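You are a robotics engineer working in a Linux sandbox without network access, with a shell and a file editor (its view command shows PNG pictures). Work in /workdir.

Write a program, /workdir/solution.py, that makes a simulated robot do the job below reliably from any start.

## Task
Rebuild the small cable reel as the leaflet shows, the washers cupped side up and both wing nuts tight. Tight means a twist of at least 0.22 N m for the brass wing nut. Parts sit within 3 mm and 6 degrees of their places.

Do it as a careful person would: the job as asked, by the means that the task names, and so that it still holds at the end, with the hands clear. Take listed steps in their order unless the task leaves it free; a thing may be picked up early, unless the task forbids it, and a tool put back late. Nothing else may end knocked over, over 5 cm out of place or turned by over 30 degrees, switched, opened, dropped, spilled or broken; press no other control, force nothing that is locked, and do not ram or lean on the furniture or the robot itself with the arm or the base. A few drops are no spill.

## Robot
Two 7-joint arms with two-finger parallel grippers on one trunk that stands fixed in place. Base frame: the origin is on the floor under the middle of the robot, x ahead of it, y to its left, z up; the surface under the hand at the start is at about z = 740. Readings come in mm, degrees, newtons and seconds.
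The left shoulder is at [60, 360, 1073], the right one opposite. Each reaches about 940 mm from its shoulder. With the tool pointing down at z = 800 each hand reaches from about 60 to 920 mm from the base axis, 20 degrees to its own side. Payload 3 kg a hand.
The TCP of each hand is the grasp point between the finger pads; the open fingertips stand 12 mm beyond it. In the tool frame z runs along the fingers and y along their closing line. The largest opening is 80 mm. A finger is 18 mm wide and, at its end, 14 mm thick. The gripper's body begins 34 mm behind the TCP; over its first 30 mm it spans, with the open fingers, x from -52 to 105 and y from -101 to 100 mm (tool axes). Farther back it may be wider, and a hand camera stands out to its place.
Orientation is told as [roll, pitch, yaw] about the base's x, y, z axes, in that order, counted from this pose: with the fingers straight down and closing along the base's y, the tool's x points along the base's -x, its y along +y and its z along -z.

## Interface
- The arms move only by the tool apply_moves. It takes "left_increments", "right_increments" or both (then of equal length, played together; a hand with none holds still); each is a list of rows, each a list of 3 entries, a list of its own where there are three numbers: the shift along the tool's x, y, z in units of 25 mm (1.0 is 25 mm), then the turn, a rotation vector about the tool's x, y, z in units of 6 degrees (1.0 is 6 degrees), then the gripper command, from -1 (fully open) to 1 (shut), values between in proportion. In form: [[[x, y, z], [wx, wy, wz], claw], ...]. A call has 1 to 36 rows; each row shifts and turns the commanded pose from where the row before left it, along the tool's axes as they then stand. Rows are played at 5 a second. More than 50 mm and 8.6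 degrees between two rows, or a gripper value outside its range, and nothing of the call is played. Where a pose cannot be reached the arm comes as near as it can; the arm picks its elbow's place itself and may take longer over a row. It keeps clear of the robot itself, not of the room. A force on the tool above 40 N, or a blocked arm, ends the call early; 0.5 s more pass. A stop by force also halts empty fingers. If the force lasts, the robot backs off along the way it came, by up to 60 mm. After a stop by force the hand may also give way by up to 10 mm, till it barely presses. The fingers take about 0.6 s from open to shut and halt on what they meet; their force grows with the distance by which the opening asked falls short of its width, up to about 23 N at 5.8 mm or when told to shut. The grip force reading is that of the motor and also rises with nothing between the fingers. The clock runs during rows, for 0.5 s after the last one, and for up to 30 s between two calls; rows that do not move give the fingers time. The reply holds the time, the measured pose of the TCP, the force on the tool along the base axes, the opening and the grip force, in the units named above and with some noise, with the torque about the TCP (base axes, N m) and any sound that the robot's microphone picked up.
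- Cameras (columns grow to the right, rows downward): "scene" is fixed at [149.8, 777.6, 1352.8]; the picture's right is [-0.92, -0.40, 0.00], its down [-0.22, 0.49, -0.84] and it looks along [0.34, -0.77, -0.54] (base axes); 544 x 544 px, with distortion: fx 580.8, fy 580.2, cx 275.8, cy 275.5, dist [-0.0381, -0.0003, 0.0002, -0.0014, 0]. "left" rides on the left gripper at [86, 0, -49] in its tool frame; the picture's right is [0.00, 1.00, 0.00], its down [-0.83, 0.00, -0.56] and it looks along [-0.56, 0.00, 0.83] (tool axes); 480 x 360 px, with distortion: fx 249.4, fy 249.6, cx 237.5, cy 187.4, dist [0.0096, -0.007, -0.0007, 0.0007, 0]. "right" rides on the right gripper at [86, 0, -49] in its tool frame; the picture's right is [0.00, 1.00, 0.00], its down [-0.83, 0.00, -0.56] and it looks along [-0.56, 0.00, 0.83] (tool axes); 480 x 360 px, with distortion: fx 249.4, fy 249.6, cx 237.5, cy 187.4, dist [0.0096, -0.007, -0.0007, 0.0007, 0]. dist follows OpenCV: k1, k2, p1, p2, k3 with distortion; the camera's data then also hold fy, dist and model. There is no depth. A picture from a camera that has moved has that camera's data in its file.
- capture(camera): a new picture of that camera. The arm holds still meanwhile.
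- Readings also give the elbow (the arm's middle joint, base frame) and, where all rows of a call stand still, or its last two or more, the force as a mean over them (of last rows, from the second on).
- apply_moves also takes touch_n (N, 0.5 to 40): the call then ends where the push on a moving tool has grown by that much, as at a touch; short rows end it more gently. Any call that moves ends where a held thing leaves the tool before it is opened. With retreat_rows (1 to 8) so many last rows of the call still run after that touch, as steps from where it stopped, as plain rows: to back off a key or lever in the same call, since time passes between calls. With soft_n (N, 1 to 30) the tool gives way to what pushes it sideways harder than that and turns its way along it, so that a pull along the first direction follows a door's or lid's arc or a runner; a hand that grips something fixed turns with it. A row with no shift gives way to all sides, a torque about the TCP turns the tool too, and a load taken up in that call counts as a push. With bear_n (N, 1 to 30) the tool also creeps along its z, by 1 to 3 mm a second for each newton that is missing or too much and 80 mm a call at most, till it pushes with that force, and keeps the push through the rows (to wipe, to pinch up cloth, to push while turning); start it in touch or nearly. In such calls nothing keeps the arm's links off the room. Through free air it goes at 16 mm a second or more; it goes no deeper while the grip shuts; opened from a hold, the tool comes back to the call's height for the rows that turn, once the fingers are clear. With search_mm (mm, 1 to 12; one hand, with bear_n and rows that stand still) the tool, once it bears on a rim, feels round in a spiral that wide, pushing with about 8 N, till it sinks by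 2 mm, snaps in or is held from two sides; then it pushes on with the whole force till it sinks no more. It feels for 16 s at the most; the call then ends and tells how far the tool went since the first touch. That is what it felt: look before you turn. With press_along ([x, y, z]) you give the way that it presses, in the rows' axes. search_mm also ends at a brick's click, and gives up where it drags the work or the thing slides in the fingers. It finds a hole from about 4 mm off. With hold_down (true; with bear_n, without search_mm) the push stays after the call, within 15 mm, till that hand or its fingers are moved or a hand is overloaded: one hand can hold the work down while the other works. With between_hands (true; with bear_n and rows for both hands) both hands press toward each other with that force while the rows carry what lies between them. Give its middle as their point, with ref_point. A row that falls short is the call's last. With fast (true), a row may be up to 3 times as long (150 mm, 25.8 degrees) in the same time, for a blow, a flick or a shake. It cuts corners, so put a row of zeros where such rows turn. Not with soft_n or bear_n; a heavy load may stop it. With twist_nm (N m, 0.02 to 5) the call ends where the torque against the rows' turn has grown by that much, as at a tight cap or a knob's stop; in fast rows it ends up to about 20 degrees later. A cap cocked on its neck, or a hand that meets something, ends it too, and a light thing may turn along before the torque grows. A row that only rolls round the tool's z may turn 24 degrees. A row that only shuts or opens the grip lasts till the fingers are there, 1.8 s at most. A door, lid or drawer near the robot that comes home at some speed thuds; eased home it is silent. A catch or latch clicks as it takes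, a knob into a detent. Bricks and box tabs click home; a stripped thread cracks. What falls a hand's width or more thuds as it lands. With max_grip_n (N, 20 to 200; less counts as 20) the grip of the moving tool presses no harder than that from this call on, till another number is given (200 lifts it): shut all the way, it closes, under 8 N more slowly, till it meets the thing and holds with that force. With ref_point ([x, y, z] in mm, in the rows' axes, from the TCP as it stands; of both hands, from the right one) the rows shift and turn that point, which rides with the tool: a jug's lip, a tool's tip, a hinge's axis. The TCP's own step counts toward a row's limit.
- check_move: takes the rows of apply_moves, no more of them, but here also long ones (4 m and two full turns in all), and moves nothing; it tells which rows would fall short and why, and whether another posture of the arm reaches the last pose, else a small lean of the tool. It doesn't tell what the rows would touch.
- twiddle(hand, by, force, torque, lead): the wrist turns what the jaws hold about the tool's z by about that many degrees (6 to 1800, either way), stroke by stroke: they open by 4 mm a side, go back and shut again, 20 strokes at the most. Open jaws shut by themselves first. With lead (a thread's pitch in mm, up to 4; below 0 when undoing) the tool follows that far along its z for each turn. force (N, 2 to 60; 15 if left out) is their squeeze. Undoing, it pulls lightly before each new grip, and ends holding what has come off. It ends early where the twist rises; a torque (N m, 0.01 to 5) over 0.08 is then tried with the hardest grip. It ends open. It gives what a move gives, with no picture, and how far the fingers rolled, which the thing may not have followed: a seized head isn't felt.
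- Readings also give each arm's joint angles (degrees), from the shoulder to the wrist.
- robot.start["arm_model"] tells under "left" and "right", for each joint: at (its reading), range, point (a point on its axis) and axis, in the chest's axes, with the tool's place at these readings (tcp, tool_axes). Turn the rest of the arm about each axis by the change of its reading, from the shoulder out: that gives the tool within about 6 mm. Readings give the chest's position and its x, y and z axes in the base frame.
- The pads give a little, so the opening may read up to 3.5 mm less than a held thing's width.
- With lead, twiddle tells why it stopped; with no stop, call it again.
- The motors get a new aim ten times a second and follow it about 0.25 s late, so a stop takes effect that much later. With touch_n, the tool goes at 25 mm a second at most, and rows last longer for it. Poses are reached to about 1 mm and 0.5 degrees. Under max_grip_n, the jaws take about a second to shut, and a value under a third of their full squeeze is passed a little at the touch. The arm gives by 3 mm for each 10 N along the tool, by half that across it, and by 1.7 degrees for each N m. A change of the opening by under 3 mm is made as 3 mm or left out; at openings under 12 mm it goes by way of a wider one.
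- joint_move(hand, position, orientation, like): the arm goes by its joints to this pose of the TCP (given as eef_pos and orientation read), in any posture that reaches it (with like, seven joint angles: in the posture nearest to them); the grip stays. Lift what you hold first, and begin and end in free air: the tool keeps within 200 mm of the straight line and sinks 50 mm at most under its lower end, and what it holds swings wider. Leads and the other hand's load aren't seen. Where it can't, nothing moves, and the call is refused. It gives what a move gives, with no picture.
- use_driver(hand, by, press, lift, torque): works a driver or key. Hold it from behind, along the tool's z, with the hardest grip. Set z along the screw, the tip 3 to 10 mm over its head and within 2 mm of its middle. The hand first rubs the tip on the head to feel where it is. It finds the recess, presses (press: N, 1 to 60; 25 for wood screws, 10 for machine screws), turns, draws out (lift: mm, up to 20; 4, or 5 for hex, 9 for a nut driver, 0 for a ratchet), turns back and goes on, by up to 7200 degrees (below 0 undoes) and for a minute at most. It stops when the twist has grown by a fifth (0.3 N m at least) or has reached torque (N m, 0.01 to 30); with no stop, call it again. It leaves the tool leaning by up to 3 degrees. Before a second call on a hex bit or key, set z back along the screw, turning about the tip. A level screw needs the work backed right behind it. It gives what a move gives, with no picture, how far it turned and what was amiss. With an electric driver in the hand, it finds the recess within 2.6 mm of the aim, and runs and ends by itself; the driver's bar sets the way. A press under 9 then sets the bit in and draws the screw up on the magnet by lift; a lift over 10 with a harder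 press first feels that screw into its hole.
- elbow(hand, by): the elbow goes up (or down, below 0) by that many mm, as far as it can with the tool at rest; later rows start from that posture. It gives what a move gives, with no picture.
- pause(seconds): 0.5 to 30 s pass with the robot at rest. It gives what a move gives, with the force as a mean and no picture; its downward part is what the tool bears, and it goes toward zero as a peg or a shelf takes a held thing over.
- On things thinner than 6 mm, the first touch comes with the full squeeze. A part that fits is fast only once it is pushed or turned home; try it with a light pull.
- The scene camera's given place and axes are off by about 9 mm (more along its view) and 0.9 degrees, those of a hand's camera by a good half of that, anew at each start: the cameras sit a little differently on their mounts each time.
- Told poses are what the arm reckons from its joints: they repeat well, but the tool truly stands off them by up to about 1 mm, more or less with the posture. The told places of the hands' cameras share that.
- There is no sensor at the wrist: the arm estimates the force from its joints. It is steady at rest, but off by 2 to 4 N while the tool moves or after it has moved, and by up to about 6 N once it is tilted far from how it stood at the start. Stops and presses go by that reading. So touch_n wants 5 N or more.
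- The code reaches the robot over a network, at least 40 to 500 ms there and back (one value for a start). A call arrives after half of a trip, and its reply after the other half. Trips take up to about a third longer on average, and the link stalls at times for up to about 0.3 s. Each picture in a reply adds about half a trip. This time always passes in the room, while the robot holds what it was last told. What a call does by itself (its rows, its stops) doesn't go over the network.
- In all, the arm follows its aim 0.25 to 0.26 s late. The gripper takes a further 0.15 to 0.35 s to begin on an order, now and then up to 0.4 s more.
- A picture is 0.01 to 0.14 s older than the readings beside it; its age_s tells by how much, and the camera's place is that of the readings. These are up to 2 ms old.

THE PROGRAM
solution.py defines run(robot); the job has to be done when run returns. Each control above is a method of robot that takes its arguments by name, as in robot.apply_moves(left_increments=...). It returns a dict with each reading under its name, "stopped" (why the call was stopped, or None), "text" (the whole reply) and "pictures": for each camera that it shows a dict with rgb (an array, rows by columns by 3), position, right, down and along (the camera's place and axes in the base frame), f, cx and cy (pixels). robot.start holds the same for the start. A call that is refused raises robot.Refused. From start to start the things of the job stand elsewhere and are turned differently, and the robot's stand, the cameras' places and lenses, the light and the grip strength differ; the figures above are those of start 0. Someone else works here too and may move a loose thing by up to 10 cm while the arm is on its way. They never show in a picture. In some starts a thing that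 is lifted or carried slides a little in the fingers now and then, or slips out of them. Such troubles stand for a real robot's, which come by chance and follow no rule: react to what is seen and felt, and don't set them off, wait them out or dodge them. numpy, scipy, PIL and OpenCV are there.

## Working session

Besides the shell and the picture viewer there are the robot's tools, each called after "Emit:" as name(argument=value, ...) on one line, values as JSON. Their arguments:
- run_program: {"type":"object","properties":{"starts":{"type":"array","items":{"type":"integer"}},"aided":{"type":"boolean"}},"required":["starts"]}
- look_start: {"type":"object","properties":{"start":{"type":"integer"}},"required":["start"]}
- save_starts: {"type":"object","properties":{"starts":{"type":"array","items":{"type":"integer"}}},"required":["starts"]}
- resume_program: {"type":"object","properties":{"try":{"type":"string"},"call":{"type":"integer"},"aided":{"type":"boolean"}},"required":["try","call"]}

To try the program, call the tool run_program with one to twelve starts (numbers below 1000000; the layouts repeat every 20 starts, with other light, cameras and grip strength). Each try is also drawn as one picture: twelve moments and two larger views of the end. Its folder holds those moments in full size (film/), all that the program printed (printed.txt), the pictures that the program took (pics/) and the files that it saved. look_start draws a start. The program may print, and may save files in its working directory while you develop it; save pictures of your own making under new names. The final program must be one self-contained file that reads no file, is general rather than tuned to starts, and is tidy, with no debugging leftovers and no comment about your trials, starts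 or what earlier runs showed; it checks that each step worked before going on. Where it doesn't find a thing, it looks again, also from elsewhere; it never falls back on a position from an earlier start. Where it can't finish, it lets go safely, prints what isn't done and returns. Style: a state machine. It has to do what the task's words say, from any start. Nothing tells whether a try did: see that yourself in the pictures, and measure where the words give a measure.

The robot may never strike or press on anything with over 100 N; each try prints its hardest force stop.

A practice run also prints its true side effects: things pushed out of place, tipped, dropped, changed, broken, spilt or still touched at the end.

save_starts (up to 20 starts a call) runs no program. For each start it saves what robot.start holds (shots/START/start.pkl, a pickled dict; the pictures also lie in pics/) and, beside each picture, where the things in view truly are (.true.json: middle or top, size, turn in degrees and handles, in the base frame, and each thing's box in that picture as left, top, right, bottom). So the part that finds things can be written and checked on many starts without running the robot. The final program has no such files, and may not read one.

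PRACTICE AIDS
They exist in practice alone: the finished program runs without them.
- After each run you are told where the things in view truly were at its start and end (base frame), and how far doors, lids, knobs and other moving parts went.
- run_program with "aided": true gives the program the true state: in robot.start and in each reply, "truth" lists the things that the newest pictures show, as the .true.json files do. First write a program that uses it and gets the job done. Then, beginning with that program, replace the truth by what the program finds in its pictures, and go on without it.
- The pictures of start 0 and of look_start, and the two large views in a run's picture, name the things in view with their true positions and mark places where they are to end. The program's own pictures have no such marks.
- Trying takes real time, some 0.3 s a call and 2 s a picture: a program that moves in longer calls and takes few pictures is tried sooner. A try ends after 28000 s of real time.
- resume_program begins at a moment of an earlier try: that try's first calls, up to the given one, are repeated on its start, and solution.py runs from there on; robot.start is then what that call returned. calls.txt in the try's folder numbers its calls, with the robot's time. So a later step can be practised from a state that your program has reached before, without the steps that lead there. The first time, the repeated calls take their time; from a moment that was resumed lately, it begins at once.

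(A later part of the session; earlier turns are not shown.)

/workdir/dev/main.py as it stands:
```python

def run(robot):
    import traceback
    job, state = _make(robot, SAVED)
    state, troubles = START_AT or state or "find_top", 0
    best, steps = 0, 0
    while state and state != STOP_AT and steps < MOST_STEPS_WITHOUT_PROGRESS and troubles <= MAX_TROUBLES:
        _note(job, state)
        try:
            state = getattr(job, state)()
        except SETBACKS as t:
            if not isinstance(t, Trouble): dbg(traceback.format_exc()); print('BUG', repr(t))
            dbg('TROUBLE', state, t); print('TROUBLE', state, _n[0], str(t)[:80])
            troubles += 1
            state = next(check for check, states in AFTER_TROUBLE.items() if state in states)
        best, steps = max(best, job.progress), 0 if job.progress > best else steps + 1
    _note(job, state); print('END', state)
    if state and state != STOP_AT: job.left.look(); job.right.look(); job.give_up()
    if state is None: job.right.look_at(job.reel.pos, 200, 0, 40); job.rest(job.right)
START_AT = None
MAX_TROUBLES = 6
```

View /workdir/m.png

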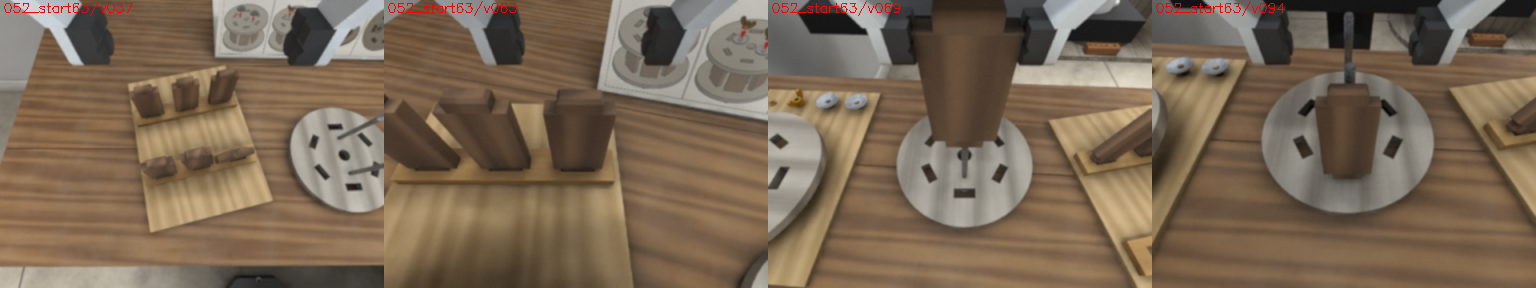

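```bash
cd /workdir && wc -l src/*.py && cat dev/build.sh && cat dev/ed.py && cat src/a_motion.py
```

```text
   399 src/a_motion.py
   294 src/b_vision.py
   447 src/c_parts.py
   101 src/c_parts2.py
   201 src/d_job.py
   222 src/e_staves.py
   165 src/f_top.py
   224 src/g_washers.py
   290 src/h_nuts.py
    50 src/i_run.py
  2393 total
#!/bin/bash
# usage: build.sh [stop_state] [state file] [extra dev file]
cd /workdir
{ cat src/*.py dev/hooks.py; echo "STOP_AT = '${1}'"; if [ -n "$2" ]; then echo "SAVED = $(cat $2)"; else echo "SAVED = None"; fi; cat dev/main.py; [ -n "$3" ] && cat $3; } > solution.py
python3 -m py_compile solution.py && echo built
import os; os.chdir('/workdir')
def sub(p, a, b):
    p='src/'+p+'.py'; s=open(p).read(); assert s.count(a)==1, (p, a, s.count(a)); open(p,'w').write(s.replace(a,b))
def span(p, a, b, new):
    p='src/'+p+'.py'; s=open(p).read(); i=s.index(a); j=s.index(b,i) if b else len(s); open(p,'w').write(s[:i]+new+s[j:])
"""Rebuilds the small cable reel: six staves, top flange, two washers, two wing nuts."""
import itertools
import math
from contextlib import suppress
from copy import copy
from functools import partial

import cv2
import numpy as np
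from scipy.ndimage import map_coordinates
from scipy.spatial.transform import Rotation

UP = np.array([0.0, 0.0, 1.0])
TOOL_DOWN = np.diag([-1.0, 1.0, -1.0])
CAMERA_PLACE = np.array([86.0, 0.0, -49.0])
CAMERA_AXIS = np.array([-0.562, 0.0, 0.827])
CAMERA_SLANT = 34.2
SHOULDER = {"left": np.array([60.0, 360.0, 1073.0]), "right": np.array([60.0, -360.0, 1073.0])}
FINGERTIP, FINGER_WIDTH = 12.0, 18.0
WRIST_BEHIND, WRIST_ASIDE, WRIST_RADIUS = 207.0, 88.0, 80.0
UPPER_ARM, FOREARM, ELBOW_OFFSET = 326.0, 393.0, 82.0
LEAST_STRETCH, EASY_STRETCH = 235.0, 690.0


class Trouble(Exception):
    """A step did not work out."""


def vec(*values):
    return np.array(values, float)


def norm(v):
    return float(np.linalg.norm(v))


def wrap(angle, period=360.0):
    return (angle + period / 2) % period - period / 2


def heading(v):
    return math.degrees(math.atan2(v[1], v[0]))


def toward(angle):
    return vec(math.cos(math.radians(angle)), math.sin(math.radians(angle)), 0.0)


def turn(roll=0.0, pitch=0.0, yaw=0.0):
    return Rotation.from_euler("xyz", [roll, pitch, yaw], degrees=True).as_matrix()


def spin(rotvec):
    return Rotation.from_rotvec(rotvec, degrees=True).as_matrix()


def rotvec_of(matrix):
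    return Rotation.from_matrix(matrix).as_rotvec(degrees=True)


def tool_axes(angles):
    return turn(*angles) @ TOOL_DOWN


def angles_of(axes, near_yaw):
    angles = Rotation.from_matrix(axes @ TOOL_DOWN).as_euler("xyz", degrees=True)
    angles[2] = near_yaw + wrap(angles[2] - near_yaw)
    return angles


def at_height(p, z):
    return vec(p[0], p[1], z)


def off_segment(p, a, b):
    """How far p is from the line between a and b."""
    part = np.clip((p - a) @ (b - a) / ((b - a) @ (b - a)), 0.0, 1.0)
    return norm(p - a - part * (b - a))


class Link:
    """The robot and its newest readings."""

    def __init__(self, robot):
        self.robot = robot
        self.reading = dict(robot.start)
        self.stopped = None

    def call(self, name, **arguments):
        try:
            reply = getattr(self.robot, name)(**arguments)
        except self.robot.Refused as refusal:
            reply = {"stopped": f"refused: {refusal}", "text": ""}
        self.reading.update(reply)
        self.stopped = reply["stopped"]
        return reply

    def move(self, rows, **options):
        """Plays the rows of one hand or both; True if all of them ran and the last was reached."""
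        for first in range(0, max(map(len, rows.values())), 36):
            reply = self.call("apply_moves", **{f"{hand.side}_increments": own[first:first + 36] for hand, own in rows.items()}, **options)
            if self.stopped:
                break
        if not self.stopped and "out of reach" in reply["text"] and any(hand.is_short for hand in rows):
            self.stopped = "out of reach"
        for hand in rows if self.stopped else ():
            hand.sync()
        return not self.stopped


class Hand:
    """One arm. Keeps the commanded pose; its yaw counts on past a full turn, as the wrist does."""

    def __init__(self, link, side):
        self.link, self.side = link, side
        self.camera_fix, self.colour_cast = np.zeros(6), np.zeros(3, np.float32)
        self.claw = -1.0
        self.sync()
        self.mount = self.tool.inverse() @ camera_pose(link.reading["pictures"][side])

    def read(self, name):
        return np.array(self.link.reading[f"{self.side}_{name}"], float)

    @property
    def gap(self):
        return float(self.read("finger_gap"))

    @property
    def true_pos(self):
        return self.read("eef_pos")

    @property
    def true_axes(self):
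        return tool_axes(self.read("orientation"))

    @property
    def tool(self):
        return Pose(self.true_pos, self.true_axes)

    @property
    def aim(self):
        return Pose(self.pos, self.axes)

    @property
    def axes(self):
        return tool_axes(self.angles)

    def bearing(self, p):
        return heading(np.asarray(p) - SHOULDER[self.side])

    def wrist_yaw(self):
        sign = 1 if self.side == "left" else -1
        return self.bearing(self.true_pos) + sign * self.read("joint angles")[6]

    def easy_yaw(self, p):
        """The yaw at which the wrist is in the middle of its range, with the tool at p."""
        return self.bearing(p) + (-45.0 if self.side == "left" else 45.0)

    def steep_yaw(self, p):
        """A yaw at which the camera can look straight down on p: for a far place it has to be on the far side of the hand."""
        if norm((p - SHOULDER[self.side])[:2]) < 500.0:
            return self.bearing(p)
        return self.bearing(p) + (-160.0 if self.side == "left" else 160.0)

    def wrist(self, pose):
        """Where the wrist is, seen from the shoulder, with the tool in this pose."""
        along = pose.axes[:, 2]
        arm = pose.pos - WRIST_BEHIND * along - SHOULDER[self.side]
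        aside = arm - (arm @ along) * along
        return arm - WRIST_ASIDE * aside / max(norm(aside), 1e-6)

    def stretch(self, pose):
        return norm(self.wrist(pose))

    def elbow_ahead(self, pose):
        """How far the raised elbow is ahead of the shoulder with the tool in this pose."""
        span = self.stretch(pose)
        opening = math.acos(np.clip((UPPER_ARM ** 2 + span ** 2 - FOREARM ** 2) / (2 * UPPER_ARM * span), -1.0, 1.0))
        return UPPER_ARM * math.cos(math.asin(self.wrist(pose)[2] / span) + opening)

    def swings_wide(self, pose):
        """Whether the right elbow, wound as the arm now is, would stand out toward the wall with the tool in this pose."""
        bearing, ahead = heading(self.wrist(pose)), self.elbow_ahead(pose)
        wound = np.clip(self.read("joint angles")[0] - (heading(self.wrist(self.aim)) + bearing) / 2, 0.0, 75.0)
        aside = min(0.0, ahead - ELBOW_OFFSET) * math.tan(math.radians(wound))
        return self.side == "right" and aside < -20.0 and (ahead * toward(bearing) + aside * toward(bearing + 90))[1] < -70.0

    def angles_for(self, pose):
        return angles_of(pose.axes, self.easy_yaw(pose.pos))

    def strain(self, *poses):
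        """How awkward the worst of these tool poses is; above 100 it is hardly in reach."""
        costs = []
        for pose in poses:
            twist = abs(self.angles_for(pose)[2] - self.easy_yaw(pose.pos))
            outward = math.degrees(math.asin(pose.axes[:, 2] @ toward(self.bearing(pose.pos))))
            wrist_bend = max(0.0, 0.14 * (norm((pose.pos - SHOULDER[self.side])[:2]) - 330.0))
            stretch = max(0.0, self.stretch(pose) - 665.0)
            costs.append(2.0 * stretch + 15.0 * max(0.0, stretch - 40.0) + 0.02 * twist + 10.0 * max(0.0, twist - 143.0) + max(0.0, outward - wrist_bend))
        return max(costs)

    @property
    def is_short(self):
        return norm(self.true_pos - self.pos) > 3.0 or norm(rotvec_of(self.true_axes.T @ self.axes)) > 2.0

    def sync(self):
        self.pos, self.angles = self.true_pos, angles_of(self.true_axes, self.wrist_yaw())

    def row_to(self, pos, angles):
        """The row that leads to this pose, which becomes the commanded one."""
        axes = self.axes
        row = [list(axes.T @ (pos - self.pos) / 25.0), list(rotvec_of(axes.T @ tool_axes(angles)) / 6.0), self.claw]
        self.pos, self.angles = np.array(pos, float), np.array(angles, float)
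        return row

    def rows_to(self, pos=None, angles=None, step=40.0, count=None):
        p0, a0 = self.pos, self.angles
        shift = np.zeros(3) if pos is None else np.asarray(pos, float) - p0
        swing = np.zeros(3) if angles is None else np.asarray(angles, float) - a0
        if count is None:
            count = max(1, math.ceil(norm(shift) / step), math.ceil((abs(swing[0]) + norm(swing[1:])) / 8.3))
        return [self.row_to(p0 + shift * k / count, a0 + swing * k / count) for k in range(1, count + 1)]

    def still(self, count=1):
        return [[[0.0, 0.0, 0.0], [0.0, 0.0, 0.0], self.claw] for _ in range(count)]

    def play(self, rows, **options):
        return self.link.move({self: rows}, **options)

    def rows_through(self, poses, step=40.0):
        return [row for pose in poses for row in self.rows_to(pose.pos, self.angles_for(pose), step)]

    def go(self, *poses, step=40.0):
        """Goes through free air by way of these poses."""
        if not self.play(self.rows_through(poses, step) + self.still(2)):
            raise Trouble(f"the {self.side} hand did not get through: {self.link.stopped}")

    def reaches(self, *poses):
        """Whether the arm would get through these poses; nothing moves."""
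        before = self.pos, self.angles
        rows = [row for pose in poses for row in self.rows_to(pose.pos, self.angles_for(pose), count=36 // len(poses))]
        self.pos, self.angles = before
        reply = self.link.call("check_move", **{f"{self.side}_increments": rows})
        dbg("  check", reply["text"][:200])
        return not any("fall short" in key for key in reply)

    def led(self, pose):
        """The pose to ask for so as to get to this one, if the arm goes on lagging as it does now."""
        return Pose(pose.pos + self.pos - self.true_pos, self.axes @ self.true_axes.T @ pose.axes)

    def steer(self, pose, step=10.0):
        self.go(self.led(pose), step=step)

    def feel(self, pose, step=4.0, force=8.0):
        """Goes slowly to the pose; False if it meets something on the way. The felt force may jump, so a stop far short of it has to come twice."""
        for _ in range(2):
            gap = self.gap
            arrived = self.play(self.rows_through([self.led(pose)], step), touch_n=force)
            if arrived or norm(self.true_pos - pose.pos) < 5.0 or abs(self.gap - gap) > 3.0:
                break
        return arrived

    def sink(self, pose, step, force):
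        """Feels its way down to the pose; if it touches something, it lifts just clear, so that the fingers shut freely."""
        lag = self.pos - self.true_pos
        if not self.feel(pose, step, force) or self.true_pos[2] > pose.pos[2] + 0.6:
            self.go(Pose(self.true_pos + lag + 0.5 * UP, self.axes))

    def column(self, foot, head):
        """Easy poses on the way up from the foot to the head."""
        count = math.ceil((head.pos[2] - foot.pos[2] - 5.0) / 40.0)
        return [self.pushed_out(foot.shifted((head.pos - foot.pos) * k / count)) for k in range(1, count + 1)]

    def rise(self, height, step=40.0):
        self.go(*self.column(self.aim, self.drawn_in(self.aim.at(height))), step=step)

    def travel(self, pose, height):
        """Goes up to the height, across, and down to the pose."""
        is_wound = self.side == "right" and abs(self.read("joint angles")[2]) > 55.0
        if self.swings_wide(pose) or (is_wound and not self.is_close(pose.pos)):
            self.unwind(pose)
            height = max(height, self.pos[2])
        self.go(*self.column(self.aim, self.aim.at(height)), *reversed(self.column(pose, self.drawn_in(pose.at(height)))), pose)
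        self.raise_elbow()

    def is_close(self, p):
        """Whether the arm has to fold up tight for this place."""
        return norm((p - SHOULDER[self.side])[:2]) < 370.0

    def raise_elbow(self):
        """An elbow that has swung far to one side may meet the robot's trunk or a wall."""
        elbow = self.read("elbow") - SHOULDER[self.side]
        leftward = np.cross(toward(self.bearing(self.tool.backed(WRIST_BEHIND).pos)), elbow)[2]
        inward = leftward if self.side == "right" else -leftward
        if inward < -50.0 or (inward > 110.0 and not self.is_close(self.pos)):
            self.link.call("elbow", hand=self.side, by=200)

    def unwind(self, goal):
        """Folding up winds the first and third joints against each other, after which the elbow swings wide; turns them back."""
        self.rise(CLEAR_HEIGHT + 30.0)
        bearing, yaw = self.bearing(goal.pos), self.angles_for(goal)[2]
        station = at_height(SHOULDER[self.side] + 550.0 * toward(bearing), CLEAR_HEIGHT + 90.0)
        like = [bearing, 7.0, 0.0, 122.0, 0.0, 51.0, bearing - yaw]
        self.link.call("joint_move", hand=self.side, position=list(station), orientation=[0.0, 0.0, wrap(yaw)], like=like)
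        self.sync()

    def pushed_out(self, pose):
        """The pose, shifted away from the shoulder if the right arm would have to fold up tight; low down it is shifted less."""
        for _ in range(int(pose.pos[2] - TABLE - 90.0) // 4 if self.side == "right" else 0):
            if self.stretch(pose) > LEAST_STRETCH and self.elbow_ahead(pose) > -30.0 and not self.swings_wide(pose):
                break
            pose = pose.shifted(5.0 * toward(self.bearing(pose.pos)))
        return pose

    def drawn_in(self, pose):
        """The pose, shifted toward the shoulder if it is too far away."""
        while self.stretch(pose) > EASY_STRETCH:
            pose = pose.shifted(-5.0 * toward(self.bearing(pose.pos)))
        return pose

    def set_gap(self, gap):
        self.claw = float(np.clip(1.0 - gap / 40.0, -1.0, 1.0))

    def open_to(self, gap):
        self.set_gap(gap)
        self.play(self.still())

    def look(self):
        picture = self.link.call("capture", camera=self.side)["pictures"][self.side]
        return View(picture, self)

    def viewpoint(self, target, distance, yaw, slant):
        """The pose from which the camera sees the target from that far, slanting that much from straight down.

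        If that is too far from the shoulder or too near, the view leans toward it or away.
        """
        poses = []
        for lean in sorted(range(-16, 31, 2), key=abs):
            axes = spin(lean * np.cross(toward(self.bearing(target)), UP)) @ tool_axes((0.0, CAMERA_SLANT - slant, yaw))
            poses.append(Pose(target - axes @ (distance * CAMERA_AXIS + CAMERA_PLACE), axes))
        return self.drawn_in(min(poses, key=lambda pose: max(0.0, LEAST_STRETCH - self.stretch(pose), self.stretch(pose) - EASY_STRETCH)))

    def look_at(self, target, distance, yaw, slant, height=None):
        pose = self.viewpoint(target, distance, yaw, slant)
        self.travel(pose, pose.pos[2] if height is None else height)
        return self.look()


class Pair:
    """Both open hands at opposite sides of a flange's rim; they move as if the flange were between them."""

    def __init__(self, hands, grips, flange, spread, half_turn):
        self.hands, self.grips, self.half_turn = hands, grips, half_turn
        self.link = hands[0].link
        self.aim, self.spread = flange, spread

    def tools(self, flange, spread):
        apart = spread * toward(heading(self.grips[0].pos - self.grips[1].pos))
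        return [flange @ self.grips[0].shifted(apart), flange @ self.grips[1].shifted(-apart)]

    def middle(self, places):
        """Where the flange is with the tools at these places."""
        tools = [tool.pos for tool in self.tools(self.aim, self.spread)]
        swing = wrap(heading(places[0] - places[1]) - heading(tools[0] - tools[1]))
        return self.aim.shifted(np.mean(places, 0) - np.mean(tools, 0)).turned(swing)

    @property
    def flange(self):
        return self.middle([hand.true_pos for hand in self.hands])

    @property
    def squeeze(self):
        """By how much each hand is kept from coming nearer to the other."""
        left, right = self.hands
        return (norm(left.true_pos - right.true_pos) - norm(left.pos - right.pos)) / 2

    def led(self, flange):
        """The pose to ask for so as to get the flange there, if the arms go on lagging as they do now."""
        return flange.shifted(self.aim.pos - self.flange.pos).turned(wrap(self.aim.yaw - self.flange.yaw))

    def carry(self, *flanges, spread=None, step=15.0, **options):
        """True if the hands got there."""
        rows = {hand: [] for hand in self.hands}
        for flange in flanges:
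            shift, swing = flange.pos - self.aim.pos, wrap(flange.yaw - self.aim.yaw)
            widen = 0.0 if spread is None else spread - self.spread
            count = max(1, math.ceil(max(norm(shift), abs(widen), 3.0 * abs(swing)) / step))
            for part in np.arange(1, count + 1) / count:
                between = Pose(self.aim.pos + part * shift, yaw=self.aim.yaw + part * swing)
                for hand, tool in zip(self.hands, self.tools(between, self.spread + part * widen)):
                    rows[hand].append(hand.row_to(tool.pos, angles_of(tool.axes, hand.angles[2])))
            self.aim, self.spread = flange, self.spread + widen
        if not self.link.move({hand: own + hand.still(2) for hand, own in rows.items()}, **options):
            self.aim = self.flange
        return not self.link.stopped

    def go(self, *flanges, **options):
        if not self.carry(*flanges, **options):
            raise Trouble(f"the hands did not get through: {self.link.stopped}")
```

```bash
cd /workdir && cat src/d_job.py
```

```text
# ---------------------------------------------------------------- the job

BASE_FACE = TABLE + BASE_HEIGHT
BOARD_FACE = TABLE + BOARD_HEIGHT
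LOOSE_FACE = TABLE + STAND_HEIGHT + FLANGE_THICKNESS
REEL_HEIGHT = STAVE_BODY + FLANGE_THICKNESS
STAVE_LIFT = BOLT_LENGTH + TENON_LENGTH + 18.0
CLEAR_HEIGHT = BASE_FACE + BOLT_LENGTH + 45.0
TURNING_HEIGHT = CLEAR_HEIGHT + 70.0
TOP_TRAVEL = BASE_FACE + BOLT_LENGTH + FLANGE_THICKNESS + 20.0
NUT_SEAT = BOLT_LENGTH - 15.4
RIM_REACH = math.sqrt(FLANGE_RADIUS ** 2 - 40.0 ** 2)
# Between upright fingers a flange slides down and between steeply leaning ones up, so those leans cost more.
RIM_LEANS = {0: 60.0, 8: 0.0, 16: 8.0, 24: 100.0}
ARM_STIFFNESS = vec(13.0, 13.0, 2.7)
THREAD_LEAD = 1.25
SNUG_TWIST, TIGHT_TWIST, FIRM_TWIST = 0.13, 0.22, 0.40
STEEPEST_PITCH, SCREWING_REACH, MOST_SLIDE = 56.0, 770.0, 35.0
CAMERA_FREEDOM = (6, 6, 6, 1, 1, 1)
REST = {"left": Pose((480, 340, 1020), TOOL_DOWN), "right": Pose((510, -340, 1010), TOOL_DOWN)}
LOOKOUTS = {"left": [(550, 170), (600, 0), (550, 330), (720, 150), (420, 50)],
            "right": [(550, -270), (700, -270), (430, -300), (550, -100)]}
RACK_LOOKOUTS = [(550, 300), (700, 280), (430, 280), (550, 420), (550, 170)]
SEARCH = np.array([radius * toward(angle) for radius, step in ((0.0, 360), (0.9, 90), (1.7, 45)) for angle in range(0, 360, step)])


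def between(a, b):
    return Pose((a.pos + b.pos) / 2, yaw=a.yaw + wrap(b.yaw - a.yaw) / 2)


def upright_pitch(axis):
    """The hand's pitch at which this axis, given in the tool's frame, points up."""
    return math.degrees(math.atan2(axis[0], -axis[2]))


def rim_grip(direction, lean, sink):
    """The pose, on a flange, of an open hand whose fingers lie against the rim and reach that far under it."""
    axes = tool_axes((0, -lean, direction + 180))
    return Pose(RIM_REACH * toward(direction) - FLANGE_THICKNESS * UP - axes @ (-FINGER_WIDTH / 2, 0, FINGERTIP - sink), axes)


class Job:
    """The state machine: each state is a method that gives the name of the next one."""

    def __init__(self, robot):
        self.link = Link(robot)
        self.left, self.right = Hand(self.link, "left"), Hand(self.link, "right")
        self.base = self.home = self.top = self.rack = self.tray = self.stand = self.pair = self.leaflet_foot = None
        self.stock, self.filled, self.top_on = [], [], False
        self.washers_on, self.nuts_on, self.nuts_tight = [], [], []
        self.held = self.errand = self.fallen = None
        self.width, self.place, self.beside, self.idle_twists = 0.0, None, [], [0.0]

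    # ------------------------------------------------------------ shared means

    def lookouts(self, hand, first=None):
        for x, y in ([] if first is None else [first[:2]]) + LOOKOUTS[hand.side]:
            yield hand.look_at(vec(x, y, TABLE), 436, 0, 20)

    def rest(self, hand):
        hand.travel(REST[hand.side], CLEAR_HEIGHT + 60)

    def relief(self, *others):
        """All that is known to stand on the table, and behind it a slope where the leaflet leans."""
        solids = [disc(self.base.pos, FLANGE_RADIUS + 1), *others]
        solids += [disc(self.reel.pos if self.top_on else self.top.pos, FLANGE_RADIUS + 1)]
        solids += [disc(self.bolt_tip(k), 5.0) for k in (0, 1)]
        solids += [disc(self.washer_seat(k).pos, WASHER_RADIUS + 1) for k in self.washers_on]
        solids += [disc(self.bolt_tip(k) + 13 * UP, NUT_SPAN / 2 + 1) for k in self.nuts_on]
        staves = [slot_pose(self.base, k) for k in self.filled if not self.top_on] + [rack_poses(self.rack)[k] for k in self.stock]
        solids += [slab(stave, 7.5, 24.5, STAVE_BODY + TENON_LENGTH) for stave in staves]
        solids += [slab(self.rack, 151, 111)] + [slab(self.rack @ Pose((x, 0, 0)), 18, 103, RACK_HEIGHT) for x in (-60, 60)]
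        if self.tray:
            solids += [slab(self.tray, 151.5, 111.5), disc(self.stand_top, STAND_RADIUS + 1.5)]
            solids += [disc(self.tray.out(top), radius) for top, radius in PEGS]
        behind = max(self.leaflet_foot, max(solid[:, 0].max() for solid in solids) + 15.0)
        solids += [slab(Pose((behind + 120.0, self.base.pos[1], TABLE)), 120.0 - 0.5 * rise, 360.0, rise + 20.0) for rise in range(0, 200, 20)]
        return Relief(solids)

    @property
    def reel(self):
        """Where the top flange belongs."""
        return self.base.raised(REEL_HEIGHT)

    @property
    def stand_top(self):
        return self.tray.out((STAND_PLACE, 0, STAND_HEIGHT - BOARD_HEIGHT))

    def bolt_tip(self, number):
        return bolt_pose(self.base, number).pos + BOLT_LENGTH * UP

    def grip(self, hand, thing, width, errand):
        """Shuts the fingers on the thing; errand is the state that is to carry it on."""
        hand.open_to(0)
        if not width - 5.0 < hand.gap < width + 2.5:
            raise Trouble(f"the fingers are {hand.gap:.0f} mm apart, not {width:.0f} mm")
        self.held, self.width, self.errand = hand.tool.inverse() @ thing, width, errand

    def sight_held(self, view, model, freedom, least_share, blocks=()):
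        """Corrects the thing's place in the fingers, where it may have slid down; False if it does not show."""
        guesses = [(view.tool @ self.held).raised(-slide) for slide in (0, 3, 6, 9, 12)]
        thing, share = best_fit(model, [view], guesses, freedom, (4, 2, 1.5), blocks)
        dbg("  held seen", guesses[0].into(thing.pos), rotvec_of(guesses[0].axes.T @ thing.axes), round(share, 2))
        if share > least_share:
            self.held = view.tool.inverse() @ thing
        return share > least_share

    def release(self, hand, extra=10.0):
        hand.open_to(self.width + extra)
        self.held = None

    def back_off(self, hand):
        """Lifts the hand clear; unless it still carries something, it opens first."""
        hand.play(hand.still(3))
        if self.held is None or hand.gap < 3.0:
            self.held = None
            hand.open_to(hand.gap + 14.0)
        hand.rise(TURNING_HEIGHT, 15)
        if self.held is None:
            hand.set_gap(80)

    def slip_over(self, hand, pose_at, above, enough, below, force, spread=1.0):
        """Lowers the held thing from above to below; where it meets an edge before it is low enough, tries beside that place."""
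        for offset in spread * SEARCH:
            hand.steer(pose_at(above).shifted(offset))
            hand.feel(pose_at(below).shifted(offset), 1.5, force)
            dbg("  off", hand.true_pos - pose_at(below).pos)
            if hand.gap < self.width - 5.0:
                raise Trouble("the part has left the fingers")
            if hand.true_pos[2] < pose_at(enough).pos[2]:
                return
            hand.go(hand.aim.at(pose_at(above).pos[2]))
        raise Trouble("the part does not slip into its place")

    def locate_reel(self, hand):
        """Finds the reel anew; gives a view of it from straight above, or past the stave that the hand holds."""
        rise, model = (REEL_HEIGHT, Flange()) if self.top_on else (0.0, OpenReel(self.filled))
        blind = self.held is not None and not self.top_on
        for distance, aside in ((330, 180), (330, 150), (440, 200), (330, 180)):
            face, yaw = self.base.raised(rise), hand.steep_yaw(self.base.pos)
            leftward = toward(wrap(yaw, 180) + 90)
            view = hand.look_at(face.pos + blind * aside * leftward, distance - rise / 2, yaw, 4, TURNING_HEIGHT + 50 * blind)
            seen = find_flange(view, face, 260.0, model, stave_blocks(view.tool @ self.held) if blind else ())
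            dbg("  reel located", seen and (seen.pos - face.pos, wrap(seen.yaw - face.yaw)))
            if seen:
                self.base = seen.at(self.base.pos[2])
                if norm(self.base.pos[:2] - face.pos[:2]) < 25.0:
                    return view
        raise Trouble("the reel is not to be seen")

    # ------------------------------------------------------------ first look

    def calibrate(self, hand, flange, first_view, stations):
        """Corrects the place and the colours of the hand's camera, from several views of a flange."""
        bearing = hand.bearing(flange.pos)
        views = [first_view] + [hand.look_at(flange.pos, distance, bearing + yaw, slant) for yaw, slant, distance in stations]
        flange = agree(views, flange)
        flange, share = fit(Flange(), views, flange, (20, 20, 10, 0, 0, 10), (10, 6, 3, 2, 1.5), camera_freedom=CAMERA_FREEDOM)
        if share < 0.55:
            hand.camera_fix = np.zeros(6)
            raise Trouble(f"the views of the {hand.side} camera do not agree")
        ring = disc(flange.pos, 82.0)
        grey = np.array([np.median([views[-1].sample(views[-1].log[..., c], ring)]) for c in range(3)], np.float32)
        hand.colour_cast = hand.colour_cast + grey - grey.mean()
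        return flange, views

    def locate_top(self):
        """The loose flange, on its stand or off it, and the view that shows it."""
        for view in self.lookouts(self.right, self.top and self.top.pos):
            for height in (LOOSE_FACE, BOARD_FACE + FLANGE_THICKNESS):
                top = find_flange(view, Pose((600, -250, height)), 420.0)
                if top and top.pos[1] < (self.base.pos[1] if self.base else 0.0) - 120.0:
                    return top, view
        raise Trouble("the loose flange is not to be seen")

    def find_top(self):
        top, view = self.locate_top()
        top, views = self.calibrate(self.right, top, view, ((-30, 15, 240), (30, 42, 260), (140, 22, 230)))
        top = along_holes(views[1:], top)
        self.top, share = fit(Flange(holes=True), views, top, (20, 20, 10, 0, 0, 10), (2, 1.5), camera_freedom=CAMERA_FREEDOM)
        dbg("top", self.top.pos, self.top.yaw, share, self.right.camera_fix, self.right.colour_cast)
        self.stand = self.top.pos
        self.rest(self.right)
        return "find_base"

    def find_base(self):
        for view in self.lookouts(self.left):
            base = find_flange(view, Pose((600, 50, BASE_FACE)), 420.0)
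            if base and norm(base.pos - self.top.pos) > 150.0:
                break
        else:
            raise Trouble("the bolted flange is not to be seen")
        base, views = self.calibrate(self.left, base, view, ((-140, 22, 260), (-20, 42, 290), (30, 15, 270)))
        base = along_bolts(views[1:], base)
        self.base, share = fit(Flange(), views, base, (20, 20, 10, 0, 0, 10), (2, 1.5), bolt_blocks(base), CAMERA_FREEDOM)
        self.home = self.base.pos
        self.leaflet_foot = max(bare_until(view, at_height(self.base.pos + (175, 0, 0), TABLE)) for view in views)
        dbg("base", self.leaflet_foot - self.base.pos[0], self.base.pos, self.base.yaw, share, self.left.camera_fix)
        return "find_rack"
```

```bash
cd /workdir && cat src/e_staves.py
```

```text
    # ------------------------------------------------------------ staves

    def find_rack(self):
        self.left.set_gap(80)
        for x, y in ([self.rack.pos[:2]] if self.rack else []) + RACK_LOOKOUTS:
            middle = vec(x, y, self.base.pos[2] - BASE_HEIGHT + BOARD_HEIGHT)
            view = self.left.look_at(middle, 400, 0, 20)
            rack = find_board(view, middle, 300.0)
            if rack and norm(rack.pos - middle) > 90.0:
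                view = self.left.look_at(rack.pos, 400, 0, 20)
                rack = find_board(view, rack.pos, 300.0)
            if rack and rack.pos[1] > self.base.pos[1]:
                self.rack = rack
                self.stock = [k for k, place in enumerate(rack_poses(rack)) if is_taken(view, place)]
                dbg("rack", self.rack.pos, self.rack.yaw, self.stock, self.filled)
                return "take_stave" if len(self.stock) + len(self.filled) >= 6 else "find_stave"
        raise Trouble("the stave board is not to be seen")

    def check_staves(self):
        """Takes stock after a setback. A stave on which the fingers have shut further has slid down to its tenon."""
        self.back_off(self.left)
        if self.held and self.left.gap < self.width - 5.0:
            self.held, self.width = self.held.shifted((0, 0, FINGERTIP)), self.left.gap + 1.0
        view = self.locate_reel(self.left)
        if self.held:
            errand, self.errand = self.errand, "rack_stave" if self.errand == "set_stave" else "set_down"
            return errand
        self.filled = [k for k in range(6) if is_taken(view, slot_pose(self.base, k), bolt_blocks(self.base))]
        dbg("  filled", self.filled)
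        return "take_top" if len(self.filled) == 6 else "find_rack"

    @property
    def next_slot(self):
        return slot_pose(self.base, min(set(range(6)) - set(self.filled)))

    def reel_blocks(self):
        return bolt_blocks(self.base) + [b for k in self.filled for b in stave_blocks(slot_pose(self.base, k))]

    def plan_stave(self, stave):
        """The stave's pose, turned as suits best, and the tool's pose on it."""
        plans = []
        for yaw, bother in ((180, 0), (0, 12)):
            for pitch in (0, -8, 8, -15, 15):
                place = (0, 0, STAVE_BODY + 15.0) if pitch else (4.5, 0, STAVE_BODY)
                grip = Pose(place, tool_axes((0, pitch, yaw)))
                for turned in (stave, stave.turned(180)):
                    ends = [end @ grip for end in (turned, self.next_slot)]
                    cost = bother + 1.5 * abs(pitch) + sum(self.left.strain(end, end.raised(STAVE_LIFT)) for end in ends)
                    plans.append((cost + 0.03 * abs(wrap((turned @ grip).yaw - 180)), turned, grip))
        return min(plans, key=lambda plan: plan[0])[1:]

    def take_stave(self):
        hand, places = self.left, rack_poses(self.rack)
        number = min(self.stock, key=lambda k: norm(places[k].pos - self.base.pos))
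        stave, grip = self.plan_stave(places[number])
        width = TENON_WIDTH if grip.pos[2] > STAVE_BODY + 5 else STAVE_WIDTH
        hand.set_gap(width + 9)
        hand.travel((stave @ grip).raised(50), CLEAR_HEIGHT)
        others = [b for k in self.stock if k != number for b in stave_blocks(places[k])]
        seen, share = fit(Stave(True), [hand.look()], stave, (3, 3, 0.7, 0, 0, 0.5), (8, 4, 2, 1.5), others)
        dbg("  stave seen", stave.into(seen.pos), round(wrap(seen.yaw - stave.yaw), 2), round(share, 2))
        if share < 0.45:
            raise Trouble("the stave is not where it was")
        hand.steer((seen @ grip).raised(26))
        if not hand.feel(seen @ grip, 5.0):
            raise Trouble("the fingers met something beside the stave")
        self.grip(hand, seen, width, "set_stave")
        self.stock.remove(number)
        hand.go(hand.aim.raised(16), step=8)
        return "set_stave"

    def sight_base(self, view):
        model = Flange([k for k in range(6) if k not in self.filled])
        base, share = fit(model, [view], self.base, (6, 6, 0.5, 0, 0, 4), (5, 3, 2, 1.5), self.reel_blocks() + stave_blocks(view.tool @ self.held))
        dbg("  base seen", base.pos - self.base.pos, round(base.yaw - self.base.yaw, 2), round(share, 2))
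        if share < 0.5:
            raise Trouble("the reel is not where it was")
        self.base = base

    def set_stave(self):
        hand, number = self.left, min(set(range(6)) - set(self.filled))

        def seat(rise):
            return self.next_slot.raised(rise) @ self.held.inverse()

        hand.travel(seat(STAVE_LIFT), seat(STAVE_LIFT).pos[2])
        for rise in (TENON_LENGTH + 16, TENON_LENGTH + 9):
            view = hand.look()
            self.sight_base(view)
            self.sight_held(view, Stave(False), (0.5, 0.5, 2, 0.2, 0.3, 0.2), 0.3, self.reel_blocks())
            hand.go(seat(0).at(hand.pos[2]), seat(rise), step=25)
        self.slip_over(hand, seat, TENON_LENGTH + 7.0, TENON_LENGTH - 3.0, -4.0, 10.0)
        dbg("  short", hand.true_pos[2] - seat(0).pos[2])
        self.release(hand, 8.0)
        hand.go(hand.aim.raised(60), step=20)
        seen, share = fit(Stave(True), [hand.look()], self.next_slot, (2, 2, 3, 2, 2, 3), (4, 2, 1.5))
        dbg("  placed seen", self.next_slot.into(seen.pos), rotvec_of(self.next_slot.axes.T @ seen.axes), round(share, 2))
        if share < 0.4 or norm(seen.pos - self.next_slot.pos) > 4.0:
            raise Trouble("the stave does not stand in its slot")
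        self.filled.append(number)
        return "take_stave" if self.stock and len(self.filled) < 6 else "check_staves"

    # ------------------------------------------------------------ a stave that has fallen

    def standing_blocks(self):
        return self.reel_blocks() + [b for k in self.stock for b in stave_blocks(rack_poses(self.rack)[k])]

    def views_around(self, point, distance):
        hand = self.left
        stations = ((hand.steep_yaw(point), 8), (hand.bearing(point) - 80, 25), (hand.bearing(point) + 10, 25))
        return [hand.look_at(point, distance, yaw, slant, max(hand.pos[2], CLEAR_HEIGHT)) for yaw, slant in stations]

    def find_stave(self):
        relief, blocks = self.relief(), self.standing_blocks()
        for part in (0.5, 1.3, -0.3):
            middle = at_height(self.base.pos + part * (self.rack.pos - self.base.pos), BOARD_FACE)
            views = self.views_around(middle, 420)
            for postures in (RESTING, LEANING):
                guesses = [(*fit_loose_stave(views, [guess], blocks), score) for guess, score in stave_guesses(views, relief, middle, 290.0, postures, blocks)]
                for stave, share, score in sorted(guesses, key=lambda guess: -guess[1] - guess[2])[:2]:
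                    dbg("  fallen?", stave.pos, stave.tilt, share, score)
                    if share + score > 0.72:
                        self.fallen, share = fit_loose_stave(self.views_around(stave.pos, 250), settled(stave), blocks)
                        dbg("  fallen", self.fallen.pos, self.fallen.tilt, share, relief.above(self.fallen.out(STAVE_POINTS)))
                        if share > 0.55:
                            return "fetch_stave"
        if self.stock:
            return "take_stave"
        raise Trouble("a stave is missing")

    def rack_plans(self, held, width, relief, upright):
        """Ways to put the stave on the rack with the hand on it like this: cost, and the stave's pose there.

        It is stood in a free slot or else laid on a rail of the empty rack, where the hand gets at it better.
        """
        slots = [rack_poses(self.rack)[k].turned(flip) for k in set(range(6)) - set(self.stock) for flip in (0, 180)]
        for seat in slots if upright else [self.rack @ bed for bed in RACK_BEDS if not self.stock]:
            tool = seat @ held.inverse()
            if tool.tilt > 100 and relief.room(tool, width, width + 14) > 3.0 and tool.backed(WRIST_BEHIND).pos[0] < self.rack.pos[0] + 120.0:
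                yield self.left.strain(tool, tool.at(TURNING_HEIGHT)) + 0.2 * (180 - tool.tilt) + 0.05 * (not upright) * (seat.pos[0] - seat.pos[1]), seat

    def fetch_plans(self, upright):
        """Ways to take the fallen stave such that it can be put on the rack: cost, tool pose, the stave's pose, width, and seat."""
        relief = self.relief()
        pitches, places = (range(-76, 77, 4), (28.0, 14.0)) if upright else (range(-100, 101, 10), (0.0, 14.0, 28.0))
        for flip, side, pitch, place in itertools.product((0, 180), range(0, 360, 90), pitches, places):
            stave = Pose(self.fallen.pos, self.fallen.axes @ turn(roll=flip))
            tips = stave @ Pose((0, 0, place), tool_axes((0, pitch, side)))
            width, lean = STAVE_THICKNESS if side % 180 else STAVE_WIDTH, 180 - tips.tilt
            depth = next((d for d in (3, 1.5, 0, -1.5) if lean < 42 and relief.room(tips.backed(FINGERTIP - d), width, width + 10) > 0.5), None)
            if depth is not None:
                tool, stave = tips.backed(FINGERTIP - depth), stave @ STAVE_MIDDLE.inverse()
                bother = self.left.strain(tool) + 0.3 * lean - 3 * depth + 0.2 * abs(place - places[0]) + 5 * (side % 180 > 0)
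                for cost, seat in self.rack_plans(tool.inverse() @ stave, width, relief, upright):
                    yield cost + bother, tool, stave, width, seat

    def fetch_stave(self):
        hand = self.left
        plans = (plan for upright in (True, False) for plan in sorted(self.fetch_plans(upright), key=lambda plan: plan[0])[:24:2])
        for _, tool, stave, width, seat in plans:
            put = seat @ stave.inverse() @ tool
            if hand.reaches(hand.drawn_in(tool.at(TURNING_HEIGHT)), tool, *(hand.drawn_in(pose.at(TURNING_HEIGHT)) for pose in (tool, put)), put):
                break
        else:
            return "take_stave" if self.stock and norm(self.fallen.pos - self.base.pos) > FLANGE_RADIUS + 30.0 else "drag_stave"
        dbg("  fetch", _, tool.pos, hand.angles_for(tool), width, put.pos, hand.angles_for(put))
        hand.set_gap(width + 10)
        hand.travel(tool.raised(40), TURNING_HEIGHT)
        hand.steer(tool.raised(30))
        hand.sink(tool, 3.0, 6.0)
        dbg("  down", hand.true_pos - tool.pos)
        if hand.true_pos[2] > tool.pos[2] + 6.0:
            raise Trouble("the fingers met something beside the stave")
        self.grip(hand, stave, width, "rack_stave")
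        hand.go(hand.aim.raised(30), step=10)
        return "rack_stave"

    def rack_stave(self):
        hand, relief = self.left, self.relief()
        plans = (plan for upright in (True, False) for plan in sorted(self.rack_plans(self.held, self.width, relief, upright), key=lambda plan: plan[0]))
        for _, place in plans:
            put = place @ self.held.inverse()
            if hand.reaches(hand.aim.at(TURNING_HEIGHT), hand.drawn_in(put.at(TURNING_HEIGHT)), put):
                break
        else:
            raise Trouble("the stave cannot be put on the rack")
        hand.travel(put.raised(TENON_LENGTH + 22), TURNING_HEIGHT)
        view = hand.look()
        guesses = [(view.tool @ self.held @ STAVE_MIDDLE).shifted(slide * way) for slide, way in ((0, UP), (-5, UP), (5, view.tool.axes[:, 2]))]
        seen, share = best_fit(LooseStave(2.0), [view], guesses, (2, 2, 2, 2, 2, 2), (8, 4, 2, 1.5))
        dbg("  held seen", guesses[0].into(seen.pos), rotvec_of(guesses[0].axes.T @ seen.axes), share)
        if share > 0.45:
            self.held = view.tool.inverse() @ seen @ STAVE_MIDDLE.inverse()
        self.slip_over(hand, lambda rise: place.raised(rise) @ self.held.inverse(), TENON_LENGTH + 7.0, TENON_LENGTH - 5.0, -1.0, 8.0, 2.0)
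        self.release(hand, 14.0)
        hand.go(hand.aim.raised(40), step=10)
        hand.rise(TURNING_HEIGHT)
        return "find_rack"

    def drag_stave(self):
        """Draws a stave that cannot be taken as it lies, by the fingertips, to where it has more room."""
        hand, relief = self.left, self.relief()
        points = self.fallen.out(STAVE_POINTS)
        grips = [Pose(self.fallen.pos + 11 * UP, tool_axes((0, 0, heading(self.fallen.axes[:, 2]) + flip))) for flip in (0, 180)]

        def promise(way):
            fall = relief.above(points + way)
            room = max(relief.room(grip.shifted(way - fall * UP), STAVE_WIDTH, STAVE_WIDTH + 10) for grip in grips)
            return 3 * relief.freedom(points + UP, way) + min(2.0, room) - 0.01 * norm(way) - 0.01 * norm((self.fallen.pos + way - self.rack.pos)[:2])

        way = max((length * toward(angle) for length in (35.0, 70.0, 110.0) for angle in range(0, 360, 15)), key=promise)
        spot = at_height(self.fallen.pos, self.fallen.pos[2] + (STAVE_HALVES / np.maximum(np.abs(self.fallen.axes[2]), 1e-3)).min() + FINGERTIP)
        tools = [Pose(spot, tool_axes((0, 0, hand.easy_yaw(spot) + yaw))) for yaw in range(-120, 121, 20)]
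        tool = max(tools, key=lambda tool: min(5.0, *(relief.room(tool.shifted(part * way), 0.0) for part in (0, 0.5, 1))) - 0.1 * hand.strain(tool))
        dbg("  drag", way, tool.pos, relief.room(tool, 0.0))
        hand.set_gap(0)
        hand.travel(tool.raised(max(20.0, 10.0 - relief.room(tool, 0.0))), TURNING_HEIGHT)
        hand.feel(tool.raised(-10), 3.0, 6.0)
        hand.go(Pose(hand.true_pos - 3.0 * UP, tool.axes))
        hand.feel(hand.tool.shifted(way), 5.0, 15.0)
        return "check_staves"
```

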